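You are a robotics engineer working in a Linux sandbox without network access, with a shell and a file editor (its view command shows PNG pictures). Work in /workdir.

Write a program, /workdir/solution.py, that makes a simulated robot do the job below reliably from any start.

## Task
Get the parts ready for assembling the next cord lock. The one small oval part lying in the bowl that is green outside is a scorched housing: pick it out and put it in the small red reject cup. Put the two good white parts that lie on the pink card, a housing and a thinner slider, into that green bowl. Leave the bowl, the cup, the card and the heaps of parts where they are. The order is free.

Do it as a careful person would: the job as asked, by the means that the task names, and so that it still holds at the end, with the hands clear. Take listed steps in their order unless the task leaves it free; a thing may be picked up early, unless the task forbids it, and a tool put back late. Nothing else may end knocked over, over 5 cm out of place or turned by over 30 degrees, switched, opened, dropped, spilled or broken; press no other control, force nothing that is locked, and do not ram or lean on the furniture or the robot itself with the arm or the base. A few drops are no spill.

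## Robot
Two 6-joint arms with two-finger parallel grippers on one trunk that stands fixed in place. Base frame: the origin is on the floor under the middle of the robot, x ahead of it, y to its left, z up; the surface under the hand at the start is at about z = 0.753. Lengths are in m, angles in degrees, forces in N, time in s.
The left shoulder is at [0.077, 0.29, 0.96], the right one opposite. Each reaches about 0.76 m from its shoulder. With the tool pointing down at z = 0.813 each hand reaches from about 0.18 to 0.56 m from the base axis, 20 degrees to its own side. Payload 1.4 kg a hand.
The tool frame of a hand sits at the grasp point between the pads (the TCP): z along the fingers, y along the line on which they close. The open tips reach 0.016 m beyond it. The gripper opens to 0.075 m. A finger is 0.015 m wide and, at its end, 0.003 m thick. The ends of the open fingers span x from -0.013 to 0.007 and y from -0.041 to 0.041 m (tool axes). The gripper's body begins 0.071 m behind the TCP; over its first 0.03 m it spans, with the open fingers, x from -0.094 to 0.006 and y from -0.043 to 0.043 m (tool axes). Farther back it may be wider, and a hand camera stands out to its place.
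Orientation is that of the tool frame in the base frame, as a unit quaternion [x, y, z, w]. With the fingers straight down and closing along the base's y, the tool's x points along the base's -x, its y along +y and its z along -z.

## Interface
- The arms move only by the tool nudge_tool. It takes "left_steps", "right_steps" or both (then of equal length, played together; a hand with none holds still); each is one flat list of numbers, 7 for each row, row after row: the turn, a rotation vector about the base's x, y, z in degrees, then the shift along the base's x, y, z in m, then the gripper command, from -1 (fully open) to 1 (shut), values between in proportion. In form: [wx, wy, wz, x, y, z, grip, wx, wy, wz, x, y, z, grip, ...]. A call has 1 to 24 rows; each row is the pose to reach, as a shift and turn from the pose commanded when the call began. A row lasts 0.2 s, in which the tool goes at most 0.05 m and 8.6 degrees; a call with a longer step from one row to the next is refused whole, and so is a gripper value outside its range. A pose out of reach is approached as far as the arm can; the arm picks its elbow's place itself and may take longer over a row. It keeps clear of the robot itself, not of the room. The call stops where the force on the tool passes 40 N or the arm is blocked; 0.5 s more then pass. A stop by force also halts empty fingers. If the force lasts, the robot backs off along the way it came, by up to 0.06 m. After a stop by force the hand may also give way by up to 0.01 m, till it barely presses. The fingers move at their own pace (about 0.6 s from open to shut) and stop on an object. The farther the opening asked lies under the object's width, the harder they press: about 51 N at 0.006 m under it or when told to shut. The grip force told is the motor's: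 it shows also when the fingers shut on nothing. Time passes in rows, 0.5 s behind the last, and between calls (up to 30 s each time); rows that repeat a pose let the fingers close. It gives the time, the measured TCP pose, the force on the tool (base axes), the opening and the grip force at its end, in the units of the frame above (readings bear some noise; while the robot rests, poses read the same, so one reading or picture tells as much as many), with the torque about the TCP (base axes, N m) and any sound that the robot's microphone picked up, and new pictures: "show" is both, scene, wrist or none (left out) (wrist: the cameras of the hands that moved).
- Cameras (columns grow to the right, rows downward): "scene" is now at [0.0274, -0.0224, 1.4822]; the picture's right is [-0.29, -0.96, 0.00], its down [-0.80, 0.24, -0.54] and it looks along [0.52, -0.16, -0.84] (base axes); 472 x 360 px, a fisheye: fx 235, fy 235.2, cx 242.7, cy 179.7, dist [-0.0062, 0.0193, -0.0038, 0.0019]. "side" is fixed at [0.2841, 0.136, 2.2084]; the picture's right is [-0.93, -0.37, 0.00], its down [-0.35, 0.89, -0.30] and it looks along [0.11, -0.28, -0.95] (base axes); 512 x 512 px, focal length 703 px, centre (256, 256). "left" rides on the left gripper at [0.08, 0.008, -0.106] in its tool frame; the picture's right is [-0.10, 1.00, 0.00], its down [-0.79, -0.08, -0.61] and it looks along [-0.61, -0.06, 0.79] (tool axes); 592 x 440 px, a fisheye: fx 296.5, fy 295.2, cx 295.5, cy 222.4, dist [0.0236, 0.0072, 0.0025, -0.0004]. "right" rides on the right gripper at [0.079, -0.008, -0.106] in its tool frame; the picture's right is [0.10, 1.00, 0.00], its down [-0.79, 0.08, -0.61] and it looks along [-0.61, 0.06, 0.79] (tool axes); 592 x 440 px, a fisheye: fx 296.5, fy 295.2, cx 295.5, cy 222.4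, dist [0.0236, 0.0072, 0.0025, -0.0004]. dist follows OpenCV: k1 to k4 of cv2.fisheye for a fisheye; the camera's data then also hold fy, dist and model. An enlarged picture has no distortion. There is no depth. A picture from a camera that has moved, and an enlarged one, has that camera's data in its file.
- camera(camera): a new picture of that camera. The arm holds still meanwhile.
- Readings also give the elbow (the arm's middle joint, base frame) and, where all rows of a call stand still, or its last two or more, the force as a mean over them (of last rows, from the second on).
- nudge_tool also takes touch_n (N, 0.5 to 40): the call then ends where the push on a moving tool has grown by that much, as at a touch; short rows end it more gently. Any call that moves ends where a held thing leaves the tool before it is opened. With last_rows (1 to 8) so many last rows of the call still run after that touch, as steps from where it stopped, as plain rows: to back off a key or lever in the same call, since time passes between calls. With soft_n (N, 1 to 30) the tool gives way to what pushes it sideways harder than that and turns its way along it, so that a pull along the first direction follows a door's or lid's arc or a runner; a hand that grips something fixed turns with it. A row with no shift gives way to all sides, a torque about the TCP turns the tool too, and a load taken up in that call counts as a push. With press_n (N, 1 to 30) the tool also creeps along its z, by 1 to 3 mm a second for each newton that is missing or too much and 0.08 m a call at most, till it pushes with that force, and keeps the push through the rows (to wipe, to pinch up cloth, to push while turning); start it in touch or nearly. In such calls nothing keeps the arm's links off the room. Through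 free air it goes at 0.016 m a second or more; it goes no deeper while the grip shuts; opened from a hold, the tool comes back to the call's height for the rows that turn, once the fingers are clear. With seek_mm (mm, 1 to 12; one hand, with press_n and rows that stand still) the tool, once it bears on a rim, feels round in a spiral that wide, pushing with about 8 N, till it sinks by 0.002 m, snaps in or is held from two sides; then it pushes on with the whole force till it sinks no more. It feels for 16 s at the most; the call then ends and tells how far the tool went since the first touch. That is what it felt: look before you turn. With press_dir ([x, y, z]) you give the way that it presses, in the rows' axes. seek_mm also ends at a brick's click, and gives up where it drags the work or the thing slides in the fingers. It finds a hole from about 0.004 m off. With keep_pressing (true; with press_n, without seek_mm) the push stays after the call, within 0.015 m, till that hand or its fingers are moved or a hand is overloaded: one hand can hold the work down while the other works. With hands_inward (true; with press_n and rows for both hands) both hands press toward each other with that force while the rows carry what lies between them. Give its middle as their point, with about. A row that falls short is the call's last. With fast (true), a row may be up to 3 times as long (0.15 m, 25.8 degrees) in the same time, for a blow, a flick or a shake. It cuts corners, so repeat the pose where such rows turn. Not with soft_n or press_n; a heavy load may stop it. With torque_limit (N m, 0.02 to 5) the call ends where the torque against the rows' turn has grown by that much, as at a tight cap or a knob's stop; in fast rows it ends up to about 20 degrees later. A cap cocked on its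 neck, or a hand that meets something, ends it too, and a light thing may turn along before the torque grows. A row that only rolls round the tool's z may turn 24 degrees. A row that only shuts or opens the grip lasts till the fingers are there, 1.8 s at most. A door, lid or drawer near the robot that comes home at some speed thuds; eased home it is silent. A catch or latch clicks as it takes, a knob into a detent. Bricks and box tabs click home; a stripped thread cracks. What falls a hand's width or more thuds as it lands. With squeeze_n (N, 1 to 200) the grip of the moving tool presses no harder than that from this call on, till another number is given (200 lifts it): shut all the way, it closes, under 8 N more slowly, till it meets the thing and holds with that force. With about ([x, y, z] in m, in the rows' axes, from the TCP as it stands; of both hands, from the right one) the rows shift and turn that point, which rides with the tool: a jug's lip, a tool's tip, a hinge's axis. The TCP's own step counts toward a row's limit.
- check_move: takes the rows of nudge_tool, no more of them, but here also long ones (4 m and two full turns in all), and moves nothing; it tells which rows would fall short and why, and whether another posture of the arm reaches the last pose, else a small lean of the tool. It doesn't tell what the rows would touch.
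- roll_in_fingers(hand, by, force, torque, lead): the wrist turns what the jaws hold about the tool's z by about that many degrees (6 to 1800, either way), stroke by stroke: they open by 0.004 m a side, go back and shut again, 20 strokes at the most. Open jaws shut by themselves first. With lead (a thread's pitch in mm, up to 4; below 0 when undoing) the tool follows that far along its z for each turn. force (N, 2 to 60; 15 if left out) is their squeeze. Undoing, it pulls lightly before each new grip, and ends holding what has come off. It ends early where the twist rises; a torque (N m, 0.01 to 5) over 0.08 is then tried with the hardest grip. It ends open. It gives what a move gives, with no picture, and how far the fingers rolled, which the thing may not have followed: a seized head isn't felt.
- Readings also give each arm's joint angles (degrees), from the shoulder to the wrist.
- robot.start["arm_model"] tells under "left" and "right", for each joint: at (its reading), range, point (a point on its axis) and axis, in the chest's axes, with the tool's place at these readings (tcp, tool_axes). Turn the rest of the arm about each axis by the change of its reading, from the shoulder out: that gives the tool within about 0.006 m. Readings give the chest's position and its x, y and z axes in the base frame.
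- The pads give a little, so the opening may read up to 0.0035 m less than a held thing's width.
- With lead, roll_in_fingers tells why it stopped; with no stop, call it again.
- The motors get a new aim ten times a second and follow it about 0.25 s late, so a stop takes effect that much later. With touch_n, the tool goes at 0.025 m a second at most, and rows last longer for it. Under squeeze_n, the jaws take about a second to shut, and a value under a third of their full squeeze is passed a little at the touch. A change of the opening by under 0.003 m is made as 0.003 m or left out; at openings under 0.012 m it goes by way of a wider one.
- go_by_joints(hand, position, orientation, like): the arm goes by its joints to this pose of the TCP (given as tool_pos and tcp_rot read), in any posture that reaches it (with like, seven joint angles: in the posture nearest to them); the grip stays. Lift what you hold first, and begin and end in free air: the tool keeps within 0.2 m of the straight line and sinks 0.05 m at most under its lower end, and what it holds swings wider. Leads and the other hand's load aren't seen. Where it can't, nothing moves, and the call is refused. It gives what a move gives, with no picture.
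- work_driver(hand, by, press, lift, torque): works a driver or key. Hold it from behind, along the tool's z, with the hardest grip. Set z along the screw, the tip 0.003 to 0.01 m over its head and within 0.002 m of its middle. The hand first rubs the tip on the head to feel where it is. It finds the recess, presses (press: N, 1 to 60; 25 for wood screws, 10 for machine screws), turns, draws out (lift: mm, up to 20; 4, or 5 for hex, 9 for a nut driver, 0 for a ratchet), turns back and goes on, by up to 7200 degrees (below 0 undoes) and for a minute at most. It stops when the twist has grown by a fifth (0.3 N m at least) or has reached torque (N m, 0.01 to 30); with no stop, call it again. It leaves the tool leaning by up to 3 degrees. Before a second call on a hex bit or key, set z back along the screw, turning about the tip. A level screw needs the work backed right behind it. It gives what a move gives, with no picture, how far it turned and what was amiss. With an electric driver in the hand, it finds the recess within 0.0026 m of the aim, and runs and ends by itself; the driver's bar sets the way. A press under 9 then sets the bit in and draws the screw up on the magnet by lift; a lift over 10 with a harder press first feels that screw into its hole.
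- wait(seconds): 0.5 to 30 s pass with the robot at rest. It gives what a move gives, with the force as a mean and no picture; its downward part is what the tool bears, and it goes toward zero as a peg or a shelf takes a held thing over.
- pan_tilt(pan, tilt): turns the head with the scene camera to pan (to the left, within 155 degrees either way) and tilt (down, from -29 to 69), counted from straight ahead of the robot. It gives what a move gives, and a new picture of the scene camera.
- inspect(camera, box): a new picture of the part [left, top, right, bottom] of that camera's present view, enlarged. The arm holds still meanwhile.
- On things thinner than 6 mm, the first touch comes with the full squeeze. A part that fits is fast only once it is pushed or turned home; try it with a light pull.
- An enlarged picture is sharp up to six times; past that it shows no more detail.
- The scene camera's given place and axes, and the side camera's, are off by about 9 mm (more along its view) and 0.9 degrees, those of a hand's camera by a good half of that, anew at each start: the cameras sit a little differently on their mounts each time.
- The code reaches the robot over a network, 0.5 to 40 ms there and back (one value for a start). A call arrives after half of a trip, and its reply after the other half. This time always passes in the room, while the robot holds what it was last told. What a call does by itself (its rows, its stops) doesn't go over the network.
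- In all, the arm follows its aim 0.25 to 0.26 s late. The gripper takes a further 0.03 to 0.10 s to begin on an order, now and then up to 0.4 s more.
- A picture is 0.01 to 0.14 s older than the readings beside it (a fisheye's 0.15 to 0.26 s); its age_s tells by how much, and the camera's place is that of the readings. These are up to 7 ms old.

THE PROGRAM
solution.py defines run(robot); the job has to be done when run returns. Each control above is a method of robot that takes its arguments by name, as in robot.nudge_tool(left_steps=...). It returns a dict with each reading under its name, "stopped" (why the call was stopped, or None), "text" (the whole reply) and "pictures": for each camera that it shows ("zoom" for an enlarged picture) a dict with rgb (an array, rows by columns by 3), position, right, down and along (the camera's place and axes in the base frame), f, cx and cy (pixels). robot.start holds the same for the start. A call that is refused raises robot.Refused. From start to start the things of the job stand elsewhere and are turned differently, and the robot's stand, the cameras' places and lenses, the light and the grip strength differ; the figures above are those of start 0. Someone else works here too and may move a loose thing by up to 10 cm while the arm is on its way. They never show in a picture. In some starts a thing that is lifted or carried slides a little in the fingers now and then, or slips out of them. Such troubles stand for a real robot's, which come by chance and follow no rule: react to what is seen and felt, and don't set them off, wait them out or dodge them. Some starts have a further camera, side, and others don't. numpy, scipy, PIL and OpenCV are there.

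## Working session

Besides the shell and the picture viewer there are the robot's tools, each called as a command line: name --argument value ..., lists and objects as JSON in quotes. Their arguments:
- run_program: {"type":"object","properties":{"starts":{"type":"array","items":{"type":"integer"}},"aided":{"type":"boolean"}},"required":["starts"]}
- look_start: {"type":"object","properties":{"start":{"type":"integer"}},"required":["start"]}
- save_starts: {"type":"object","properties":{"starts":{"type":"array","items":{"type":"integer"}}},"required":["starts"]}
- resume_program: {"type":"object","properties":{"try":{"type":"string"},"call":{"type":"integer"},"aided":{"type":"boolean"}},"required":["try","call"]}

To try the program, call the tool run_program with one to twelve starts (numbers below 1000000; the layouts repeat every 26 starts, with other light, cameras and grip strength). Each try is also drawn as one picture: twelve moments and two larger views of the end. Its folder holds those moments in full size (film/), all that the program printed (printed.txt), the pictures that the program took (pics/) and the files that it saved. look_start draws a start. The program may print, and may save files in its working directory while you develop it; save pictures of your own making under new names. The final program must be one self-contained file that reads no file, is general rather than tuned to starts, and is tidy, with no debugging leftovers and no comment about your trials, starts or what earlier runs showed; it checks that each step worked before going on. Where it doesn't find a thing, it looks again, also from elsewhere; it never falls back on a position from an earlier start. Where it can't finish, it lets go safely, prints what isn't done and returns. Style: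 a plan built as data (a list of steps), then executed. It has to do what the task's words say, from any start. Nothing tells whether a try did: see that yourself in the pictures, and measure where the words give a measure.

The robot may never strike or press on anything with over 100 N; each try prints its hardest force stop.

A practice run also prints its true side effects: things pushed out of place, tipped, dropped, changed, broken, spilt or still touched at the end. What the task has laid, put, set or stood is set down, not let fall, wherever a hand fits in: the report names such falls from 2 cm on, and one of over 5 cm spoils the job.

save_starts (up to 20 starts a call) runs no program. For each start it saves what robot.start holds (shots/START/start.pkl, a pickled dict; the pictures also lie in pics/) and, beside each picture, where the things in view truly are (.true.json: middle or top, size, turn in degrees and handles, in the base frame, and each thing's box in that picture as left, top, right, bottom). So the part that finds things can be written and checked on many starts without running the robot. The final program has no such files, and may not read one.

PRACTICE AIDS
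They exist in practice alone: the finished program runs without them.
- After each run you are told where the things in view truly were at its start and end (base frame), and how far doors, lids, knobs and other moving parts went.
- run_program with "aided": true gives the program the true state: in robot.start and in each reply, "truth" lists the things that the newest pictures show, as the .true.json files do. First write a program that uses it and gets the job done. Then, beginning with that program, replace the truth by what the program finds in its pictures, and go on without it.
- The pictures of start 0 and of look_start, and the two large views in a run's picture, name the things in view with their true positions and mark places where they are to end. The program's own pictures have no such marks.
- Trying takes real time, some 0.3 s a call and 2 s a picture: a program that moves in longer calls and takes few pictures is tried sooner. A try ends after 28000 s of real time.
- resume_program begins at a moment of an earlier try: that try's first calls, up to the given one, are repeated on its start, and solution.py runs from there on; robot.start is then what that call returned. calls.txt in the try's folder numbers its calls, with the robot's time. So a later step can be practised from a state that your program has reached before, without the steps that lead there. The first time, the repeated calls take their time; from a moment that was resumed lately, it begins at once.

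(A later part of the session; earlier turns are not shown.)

```bash
cd /workdir && cat src/b_vision.py src/c_parts.py
```

```text
# ---------------------------------------------------------------- pictures

class View:
    """A picture with its camera's place and lens."""

    def __init__(self, picture):
        self.rgb = cv2.GaussianBlur(np.asarray(picture["rgb"], np.float32)[..., :3], (0, 0), 0.6)
        self.position = np.array(picture["position"], float)
        axes = np.array([picture["right"], picture["down"], picture["along"]], float)
        self.axes = Rotation.from_matrix(axes.T).as_matrix()
        self.focal = np.array([picture["f"], picture.get("fy", picture["f"])], float)
        self.centre = np.array([picture["cx"], picture["cy"]], float)
        self.dist = np.array(picture["dist"]) if picture.get("model") == "fisheye" else None
        self.pivot = self.position
        self.clear = (cv2.blur(self.rgb.max(axis=2), (5, 5)) > 8).astype(np.uint8)
        self.clear = cv2.erode(self.clear, np.ones((5, 5), np.uint8), borderValue=0)
        self.cloth = np.zeros(3)

    def project(self, points):
        local = (np.asarray(points) - self.position) @ self.axes
        flat, depth = local[..., :2], local[..., 2:]
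        if self.dist is None:
            return flat / np.maximum(depth, 1e-3) * self.focal + self.centre
        angle = np.arctan2(np.linalg.norm(flat, axis=-1, keepdims=True), depth)
        bent = angle * (1 + np.polyval([*self.dist[::-1], 0], np.minimum(angle, 1.6) ** 2))
        return unit(flat) * bent * self.focal + self.centre

    def corrected(self, error):
        """The view after a tilt (about x and y, round its pivot) and a rise."""
        view, tilt = copy.copy(self), turn([error[0], error[1], 0.0])
        view.pivot = self.pivot + error[2] * UP
        view.position = view.pivot + tilt @ (self.position - self.pivot)
        view.axes = tilt @ self.axes
        return view

    def hide(self, points, margin):
        """Mark what the convex body of these points covers."""
        hull = cv2.convexHull(np.clip(self.project(points), -3000, 3000).astype(np.int32))
        cv2.fillPoly(self.clear, [hull], 0)
        cv2.polylines(self.clear, [hull], True, 0, 2 * margin)

    def sees(self, pixels):
        return map_coordinates(self.clear, [pixels[..., 1], pixels[..., 0]], order=0) > 0

    def tones(self, rgb):
        """Redness, blueness and brightness as logarithms, counted from the table cloth's."""
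        red, green, blue = np.moveaxis(np.log(rgb + 4.0), -1, 0)
        return np.stack([red - green, blue - green, green], axis=-1) - self.cloth

    def tones_at(self, pixels):
        where = [pixels[..., 1], pixels[..., 0]]
        return self.tones(np.stack([map_coordinates(self.rgb[..., i], where, order=1, mode="nearest")
                                    for i in range(3)], axis=-1))

    def balance(self, around):
        """Take the cloth's colour from the purple, darker part of the table round a point."""
        self.cloth = np.zeros(3)
        top = Sheet(self, around, 0.2, TABLE, 0.005)
        tones = top.tones[top.valid]
        if len(tones) > 50:
            tones = tones[tones[:, 2] <= np.percentile(tones[:, 2], 70)]
            self.cloth = np.median(tones[tones[:, 1] >= np.percentile(tones[:, 1], 40)], axis=0)
        return self


class Sheet:
    """A view redrawn on a square in space, level unless other axes are given for columns and rows."""

    def __init__(self, view, middle, half, level, step, axes=np.eye(3)):
        offsets = np.arange(-half, half + step / 2, step)
        offsets, middle = np.stack(np.meshgrid(offsets, offsets), axis=-1), at_level(middle[:2], level)
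        self.step, self.half, self.axes, self.camera = step, half, axes, view.position
        self.grid, self.middle = offsets + middle[:2], axes @ (middle - view.position)
        pixels = np.clip(view.project(middle + offsets @ axes[:2]), -9999, 9999).astype(np.float32)
        self.valid = view.sees(pixels)
        rgb = view.rgb
        if self.valid.any():
            stride = np.median(np.minimum(*(np.linalg.norm(np.gradient(pixels, axis=i), axis=-1)
                                            for i in (0, 1)))[self.valid])
            if stride > 1.5:
                rgb = cv2.GaussianBlur(rgb, (0, 0), 0.35 * float(stride))
        rgb = cv2.remap(rgb, pixels, None, cv2.INTER_LINEAR, borderMode=cv2.BORDER_REPLICATE)
        self.tones = view.tones(rgb).astype(np.float32)

    def flatten(self, points):
        """Where points in space show on this square, counted from its middle."""
        rays = (points - self.camera) @ self.axes.T
        return rays[..., :2] * self.middle[2] / rays[..., 2:] - self.middle[:2]

    def slopes(self, image, blur):
        """Gradient of an image of this square, per millimetre."""
        smooth = cv2.GaussianBlur(image, (0, 0), max(blur / self.step, 0.5))
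        along_y, along_x = np.gradient(smooth, self.step * 1000)
        return np.stack([along_x, along_y], axis=-1) * self.valid[..., None]

    def gather(self, field, offsets, weights):
        """For every cell, the weighted sum of the field's channels at offsets from it."""
        reach = int(np.abs(offsets).max() / self.step) + 2
        cells = offsets / self.step + reach
        corner = np.floor(cells).astype(int)
        kernel = np.zeros((2 * reach + 1, 2 * reach + 1, field.shape[2]), np.float32)
        for shift in ((0, 0), (0, 1), (1, 0), (1, 1)):
            share = np.prod(1 - np.abs(cells - corner - shift), axis=1, keepdims=True)
            np.add.at(kernel, (corner[:, 1] + shift[1], corner[:, 0] + shift[0]), share * weights)
        return sum(cv2.filter2D(np.ascontiguousarray(field[..., i], np.float32), -1,
                                np.ascontiguousarray(kernel[..., i]), borderType=cv2.BORDER_CONSTANT)
                   for i in range(field.shape[2]))

    def peaks(self, score, least, apart, most):
        """Cells (row, column) of the highest separate peaks."""
        score, found = score.copy(), []
        while len(found) < most and score.max() > least:
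            found.append(np.unravel_index(score.argmax(), score.shape))
            score[np.linalg.norm(self.grid - self.grid[found[-1]], axis=-1) < apart] = -1
        return found


def frame(view, points):
    """A square box in the view's picture round the points; None if they lie outside."""
    pixels, size = view.project(points), np.array(view.rgb.shape[1::-1])
    low, high = np.clip(pixels.min(axis=0), 0, size), np.clip(pixels.max(axis=0), 0, size)
    if (high - low).min() < 12:
        return None
    side = np.clip((high - low).max(), size[0] / 6, size[1])
    corner = np.clip((low + high - side) / 2, 0, size - side)
    return [int(value) for value in (*corner, *(corner + side))]


def whiteness(tones):
    """Brightness of the dimmer of red and green: low for the cloth and for both outsides."""
    return tones[..., 2] + np.minimum(tones[..., 0] + 0.1, 0)


def pinkness(tones):
    red, blue, bright = np.moveaxis(tones, -1, 0)
    return (red > 0.15) & (red < 0.62) & (np.abs(blue) < 0.22) & (bright > 0.3)


# ---------------------------------------------------------------- finding the bowl, cup and card

def vessel_guesses(view, vessel, around, reach):
    """Places where a bright ring of the vessel's size shows at the height of its rim."""
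    top = Sheet(view, around, reach + vessel.radius, TABLE + vessel.height, 0.002)
    slopes = top.slopes(whiteness(top.tones), 0.002)
    field = slopes / (np.linalg.norm(slopes, axis=-1, keepdims=True) + 0.03)
    ring = heading(np.linspace(0, 2 * np.pi, 120, endpoint=False))
    score = np.max([top.gather(field, ring * vessel.radius * scale, -ring / len(ring))
                    for scale in (0.86, 0.93, 1.0, 1.07, 1.14)], axis=0)
    return [np.append(top.grid[cell], 0.0) for cell in top.peaks(score, 0.2, vessel.radius / 2, 5)]


def card_guesses(view, around, reach):
    """Places of the card that fit the largest pink patches."""
    top = Sheet(view, around, reach + CARD.length / 2, TABLE + CARD.height, 0.0015)
    pink = (pinkness(top.tones) & top.valid).astype(np.uint8)
    pink = cv2.morphologyEx(pink, cv2.MORPH_OPEN, np.ones((3, 3), np.uint8))
    count, labels = cv2.connectedComponents(cv2.dilate(pink, np.ones((15, 15), np.uint8)))
    patches = sorted((top.grid[(labels == i) & (pink > 0)] for i in range(1, count)), key=len)
    guesses = []
    for patch in patches[:-3:-1]:
        if len(patch) * top.step ** 2 < 0.15 * CARD.length * CARD.width:
            continue
        middle, size, angle = cv2.minAreaRect((patch * 1000).astype(np.float32))
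        size, yaw = np.array(size) / 1000, angle * DEG
        options = [(yaw, size), (yaw + np.pi / 2, size[::-1])]
        for yaw, size in sorted(options, key=lambda option: -option[1][0]):
            slack = (np.array([CARD.length, CARD.width]) - size) / 2
            if slack.min() < -0.016:
                continue
            shifts = [(-s, s) if s > 0.008 else (0.0,) for s in slack]
            guesses += [np.append(np.array(middle) / 1000 + spin((a, b), yaw), yaw)
                        for a in shifts[0] for b in shifts[1]]
    return guesses


def trace_edges(view, thing, place, span):
    """Seek the thing's edge up to span (m) to both sides of its outline.

    Gives which points are in view, which have an edge, its pixels and the inward direction."""
    points, inward = outline(thing, place)
    pixels = view.project(points)
    along = unit(view.project(points + 0.001 * np.cross(UP, inward)) - pixels)
    across = along[:, ::-1] * [1, -1]
    scale = np.sum((view.project(points + 0.001 * inward) - pixels) * across, axis=1)
    across *= np.sign(scale)[:, None]
    width = np.clip(np.abs(scale) * span * 1000, 2.5, 30)
    steps = np.arange(-np.ceil(width.max()) - 2, np.ceil(width.max()) + 2.25, 0.5)
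    probes = pixels[:, None] + steps[:, None] * across[:, None]
    tones = view.tones_at(probes)
    value = np.exp(tones[..., 0] + tones[..., 2] if thing is CARD else whiteness(tones))
    rise = (value[:, 4:] - value[:, :-4]) * (np.abs(steps[2:-2]) <= width[:, None])
    rise *= view.sees(probes)[:, 2:-2]
    if thing is CARD:
        rise *= np.roll(pinkness(tones), -4, axis=1)[:, 2:-2]
    rows, best = np.arange(len(rise)), np.clip(rise.argmax(axis=1), 1, rise.shape[1] - 2)
    before, peak, after = (rise[rows, best + i] for i in (-1, 0, 1))
    offset = steps[2:-2][best] + np.clip((after - before) / (4 * (2 * peak - before - after) + 1e-6), -0.5, 0.5)
    seen = view.sees(pixels)
    return seen, seen & (peak > 0.22), pixels + offset[:, None] * across, across


def fit_landmarks(view, places, doubt, spans, error=(0.0, 0.0, 0.0)):
    """Fit the things' places, and the view's tilt and height, to the edges in the picture.

    doubt tells how far tilt and height may be off.  Gives the view's error, the places and,
    for each thing, the shares of its outline that lie on an edge and that are in view."""
    things = list(places)
    start = np.concatenate([error] + [places[thing] for thing in things])
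    scale = np.concatenate([doubt] + [(0.1, 0.1, 1.0)] * len(things))
    anchor = np.concatenate([np.zeros(3), start[3:]])

    def misses(values):
        moved = view.corrected(values[:3])
        return [np.sum((moved.project(outline(thing, place)[0][found]) - pixels[found]) * across[found], axis=1)
                for thing, place, (_, found, pixels, across) in zip(things, values[3:].reshape(-1, 3), edges)]

    def residuals(values):
        soft = max(0.5, span * 300)
        robust = [np.sign(m) * np.sqrt(np.log1p((m / soft) ** 2)) * soft / 1.2 for m in misses(values)]
        return np.concatenate(robust + [(values - anchor) / scale])

    values = start
    for span in spans:
        moved = view.corrected(values[:3])
        edges = [trace_edges(moved, thing, place, span)
                 for thing, place in zip(things, values[3:].reshape(-1, 3))]
        values = least_squares(residuals, values, x_scale=scale, max_nfev=8, ftol=1e-3).x
    shares = {thing: (np.sum(np.abs(miss) < 1.2) / len(seen), seen.mean())
              for thing, miss, (seen, *_) in zip(things, misses(values), edges)}
    return values[:3], dict(zip(things, values[3:].reshape(-1, 3))), shares


def outside_colour(view, vessel, place):
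    """How strongly the vessel's own colour shows on and just under its rim."""
    points, inward = outline(vessel, place)
    probes = np.stack([view.project(points - inward * out - UP * down)
                       for out, down in ((0.0005, 0), (0.0012, 0.002), (0.001, 0.005), (0, 0.009))], axis=1)
    strength = (view.tones_at(probes)[..., :2] @ np.array(vessel.hue)) * view.sees(probes)
    return np.percentile(strength.max(axis=1), 85)


def find_landmark(view, thing, around, reach, doubt, last=None):
    """The thing's place and the view's error that goes with it, or None."""

    def attempt(guess, spans):
        error, places, shares = fit_landmarks(view, {thing: guess}, doubt, spans)
        on_edge, in_view = shares[thing]
        if on_edge < 0.33 or on_edge < 0.55 * in_view or np.abs(error / doubt).max() > 4:
            return None
        if thing is not CARD and outside_colour(view.corrected(error), thing, places[thing]) < 0.45:
            return None
        return places[thing], error, on_edge / in_view

    best = None if last is None else attempt(last, (0.008, 0.004, 0.002))
    if best and best[2] > 0.7:
        return best[:2]
    guesses = card_guesses(view, around, reach) if thing is CARD else vessel_guesses(view, thing, around, reach)
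    for guess in guesses:
        found = attempt(guess, (0.012, 0.007, 0.004, 0.002))
        if found and (best is None or found[2] > best[2]):
            best = found
        if best and best[2] > 0.7:
            break
    return best and best[:2]


def find_landmarks(view, known, around, doubt):
    """The view's error and the places of those landmarks that it shows."""
    found = {}
    for thing in LANDMARKS:
        last = known.get(thing)
        middle, reach = (around, 0.32) if last is None else (last[:2], 0.14)
        result = find_landmark(view, thing, middle, reach, doubt, last)
        if result:
            found[thing] = result
    if not found:
        return np.zeros(3), {}
    error = np.mean([error for _, error in found.values()], axis=0)
    moved, places = view.corrected(error), {}
    for thing, (place, own_error) in found.items():
        own, middle = view.corrected(own_error), at_level(place[:2], TABLE + thing.height)
        ray = moved.axes @ own.axes.T @ (middle - own.position)
        places[thing] = np.append((moved.position + ray * (middle[2] - moved.position[2]) / ray[2])[:2], place[2])
    error, places, _ = fit_landmarks(view, places, doubt, (0.005, 0.003, 0.002), error)
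    return error, places


# ---------------------------------------------------------------- finding the parts

FACE = 0.005        # height over the ground of the plane in which parts are sought
MATCH = 1.0         # least score of a part, of 2.5 for a perfect one


def edge_field(sheet, blur):
    """Per cell: direction of the edge (as a doubled angle) and slope of the brightness."""
    slopes = np.stack([sheet.slopes(sheet.tones[..., 2], blur), 1.5 * sheet.slopes(sheet.tones[..., 0], 1.3 * blur)])
    x, y = slopes[..., 0], slopes[..., 1]
    window = np.ones((2 * int((0.0004 + blur) / sheet.step) + 1,) * 2, np.uint8)
    strongest = cv2.dilate((x * x + y * y).sum(axis=0), window) + 0.03 ** 2
    return np.stack([(x * x - y * y).sum(axis=0) / strongest, (2 * x * y).sum(axis=0) / strongest,
                     x[0] / np.sqrt(strongest), y[0] / np.sqrt(strongest)], axis=-1)


def slant(view, xy, z):
    """How far a point seems to shift in the plane z for each metre that it lies under it."""
    return (view.position[:2] - xy[:2]) / (view.position[2] - z)


@cache
def part_edges(part):
    """Points with outward normals: 48 on a part's rim, 12 on each hole and 12 on its cuts."""
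    rim, ring = oval(part), circle((0, 0), 1.0, 12)
    points = [rim] + [ring * HOLE_RADIUS + (side * HOLE_OFFSET, part.hole_shift) for side in (-1, 1)]
    normals = [unit(np.roll(rim, -1, axis=0) - np.roll(rim, 1, axis=0))[:, ::-1] * [1, -1], ring, ring]
    for left, right, low, high in part.cuts:
        for y in np.linspace(low, high, 6 // len(part.cuts) + 2)[1:-1]:
            points.append([(left, y), (right, y)])
            normals.append([(-1.0, 0.0), (1.0, 0.0)])
    return np.vstack(points), np.vstack(normals)


def part_pattern(sheet, part, place):
    """Where the edges of a part at (x, y, yaw, level) show on a sheet, and the edge field due there."""
    points, normals = (spin(each, place[2]) for each in part_edges(part))
    points = at_level(points + place[:2], place[3] + part.height - HOLE_DEPTH)
    toward = sheet.camera - points[:48]
    graze = np.arctan2(-np.sum(normals[:48] * toward[:, :2], axis=1), toward[:, 2])
    points[:48, :2] -= part.bevel * (1 - np.cos(graze))[:, None] * normals[:48]
    points[:48, 2] = place[3] + np.where(graze > 0, part.height - part.bevel, part.bevel) + part.bevel * np.sin(graze)
    offsets = sheet.flatten(points)
    x, y = unit(sheet.flatten(points + at_level(normals[:, ::-1] * [-1e-4, 1e-4], 0.0)) - offsets).T
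    weights = np.stack([y * y - x * x, -2 * x * y, y, -x], axis=1)
    weights[:48] *= np.array([1, 1, 0, 0]) / 48
    weights[48:] *= np.array([0, 0, 1, 1]) / 24
    return offsets, weights


def part_guesses(view, around, reach, level, shapes):
    """Where the view looks most like one of the shapes (part, yaw): each part's best place there."""
    top = Sheet(view, around, reach + 0.022, level + FACE, 0.0007)
    field = edge_field(top, 0.0007)
    scores = np.array([top.gather(field, *part_pattern(top, part, (*around[:2], yaw, level))) for part, yaw in shapes])
    best = scores.max(axis=0) * (np.linalg.norm(top.grid - around[:2], axis=-1) < reach)
    guesses = []
    for cell in top.peaks(best, 0.5, 0.012, 2 + int(reach / 0.02)):
        near = np.linalg.norm(top.grid - top.grid[cell], axis=-1) < 0.0045
        local = scores[:, near]
        guesses.append({shapes[i][0]: np.append(top.grid[near][local[i].argmax()], shapes[i][1])
                        for i in np.argsort(local.max(axis=1))})
    return guesses


def facing_sheet(view, xy, level):
    """The view round a part, on a square that faces the camera."""
    toward = unit(view.position - at_level(xy[:2], level + FACE))
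    across = unit(np.cross(view.axes[:, 1], toward))
    return Sheet(view, xy, 0.022, level + FACE, 0.0002, np.array([across, np.cross(toward, across), toward]))


def part_votes(sheet, field, part, place):
    """How well a part's rim (of 1), its two holes and its cuts (of 0.5 each) match there."""
    offsets, weights = part_pattern(sheet, part, place)
    cells = ((offsets + sheet.half) / sheet.step).T[::-1]
    votes = sum(map_coordinates(field[..., i], cells, order=1) * weights[:, i] for i in range(4))
    return np.add.reduceat(votes, (0, 48, 60, 72))


def fit_part(view, part, guess, level):
    """How well a part matches near a guess (x, y, yaw), and its place with the level that its size tells."""
    sheet = facing_sheet(view, guess, level)
    fields = [edge_field(sheet, blur) for blur in (0.0006, 0.00025)]
    moves, toward = np.zeros((4, 4)), sheet.axes[2]
    moves[:2, :2] = 0.0007 * (sheet.axes[:2, :2] - np.outer(sheet.axes[:2, 2], toward[:2] / toward[2]))
    moves[2, 2], moves[3, [0, 1, 3]] = 5 * DEG, 0.002 * toward

    def misfit(steps, start, field):
        place = start + steps @ moves
        return ((place[3] - level) / 0.015) ** 2 - part_votes(sheet, field, part, place).sum()

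    fits = []
    for flip in (0, 1):
        start = np.append(guess + flip * np.append(spin((0, 2 * part.hole_shift), guess[2]), np.pi), level)
        steps = np.zeros(4)
        for field in fields:
            steps = minimize(misfit, steps, (start, field), method="Nelder-Mead",
                             options={"initial_simplex": steps + np.eye(5, 4), "maxfev": 80}).x
        rim, *holes, cuts = part_votes(sheet, fields[-1], part, start + steps @ moves)
        fits.append((min(rim + 2 * min(holes) + cuts, 6 * rim), start + steps @ moves))
    return max(fits, key=lambda fit: fit[0])


def part_tones(view, part, place):
    """How red a part's upper face is, and how much darker and browner its darkest patches are."""
    face = np.vstack([oval(part, 72, inset) for inset in (0.0016, 0.0024, 0.0032)])
    from_hole = np.hypot(np.abs(face[:, 0]) - HOLE_OFFSET, face[:, 1] - part.hole_shift)
    face = spin(face[from_hole > HOLE_RADIUS + 0.0012], place[2]) + place[:2]
    pixels = view.project(at_level(face, place[3] + part.height))
    seen = view.sees(pixels)
    tones = uniform_filter1d(view.tones_at(pixels[seen] if seen.mean() > 0.3 else pixels), 3, axis=0)
    tones = tones[np.argsort(tones[:, 2])]
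    red, blue, bright = tones[:len(tones) // 5].mean(axis=0) - tones[len(tones) // 2:].mean(axis=0)
    return np.median(tones[:, 0]), -bright, red - blue


def laid(view, part, place, level):
    """Where on that level a part lies whose face shows as at this place."""
    return place[:2] + (level - place[3]) * slant(view, place, place[3] + part.height)


def ground(view, places, guess, level):
    """The vessel, if any, in which a guess made for that level lies, and the level that is there."""
    shift = slant(view, guess, level + FACE)
    for vessel in (vessel for vessel in VESSELS if vessel in places):
        if distance(guess[:2] + (TABLE + vessel.height - level - FACE) * shift, places[vessel]) < vessel.radius:
            off = distance(guess[:2] + (TABLE + vessel.floor - level) * shift, places[vessel])
            wall = np.interp(min(off, 0.65 * vessel.radius), *np.transpose(vessel.wall))
            return vessel, TABLE + max(vessel.floor, wall)
    return None, GROUND


def find_parts(view, places, around, reach, level):
    """The parts that a view shows near a point, best match first."""
    shapes = [(HOUSING, yaw * DEG) for yaw in range(0, 180, 15)] + [(SLIDER, yaw * DEG) for yaw in range(0, 360, 18)]
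    spots = []
    for guesses in part_guesses(view, around, reach, level, shapes):
        vessel, floor = ground(view, places, guesses[HOUSING], level)
        moved = np.append((floor - level) * slant(view, guesses[HOUSING], level + FACE), 0.0)
        score, place, part = max(((*fit_part(view, part, guess + moved, floor), part)
                                  for part, guess in guesses.items()), key=lambda fit: fit[0])
        red, darker, browner = part_tones(view, part, place)
        if score < MATCH or not -0.4 < red < 0.2:
            continue
        if vessel is CUP:
            part = SCORCHED if part is HOUSING else REJECT
        elif part is HOUSING and darker > 0.27 and browner > 0.045:
            part = SCORCHED
        spots.append(Spot(part, laid(view, part, place, floor), place[2], floor, vessel, score))
    spots.sort(key=lambda spot: -spot.score)
    return [spot for i, spot in enumerate(spots) if all(distance(spot.xy, other.xy) > 0.013 for other in spots[:i])]


def track_part(view, spot, reach):
    """The spot of a known part, measured again; None if the view doesn't show it."""
    shapes = [(spot.part, spot.yaw + swing * DEG) for swing in range(-20, 21, 10)]
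    fits = [fit_part(view, spot.part, guesses[spot.part], spot.level)
            for guesses in part_guesses(view, spot.xy, reach, spot.level, shapes)]
    score, place = max(fits, key=lambda fit: fit[0], default=(0.0, None))
    if score < MATCH:
        return None
    return replace(spot, xy=laid(view, spot.part, place, spot.level), yaw=place[2], score=score)


def find_apex(view, point, root):
    """The pixel where a dark finger ends against a bright ground, near the point; or None."""
    middle = view.project(point)
    ahead = unit(middle - view.project(root))
    per_metre = view.focal[0] / np.linalg.norm(point - view.position)
    rows, columns = np.indices(view.rgb.shape[:2])
    offsets = (np.stack([columns, rows], axis=-1) - middle) / per_metre
    window, along = np.linalg.norm(offsets, axis=-1) < 0.015, offsets @ ahead
    bright = np.log(cv2.GaussianBlur(view.rgb[..., 1], (0, 0), 1.0) + 4.0)
    low, high = np.percentile(bright[window], (2, 60))
    count, labels = cv2.connectedComponents((window & (bright < (low + 1.5 * high) / 2.5)).astype(np.uint8))
    if count < 2 or high - low < 0.35:
        return None
    finger = labels == 1 + np.bincount(labels[along < -0.008], minlength=count)[1:].argmax()
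    end = finger & (along > along[finger].max() - 0.0005)
    offset = offsets[end].mean(axis=0)
    if np.linalg.norm(offset) > 0.012 or np.ptp(offsets[end] @ (ahead[::-1] * [1, -1])) > 0.005:
        return None
    return middle + offset * per_metre
```

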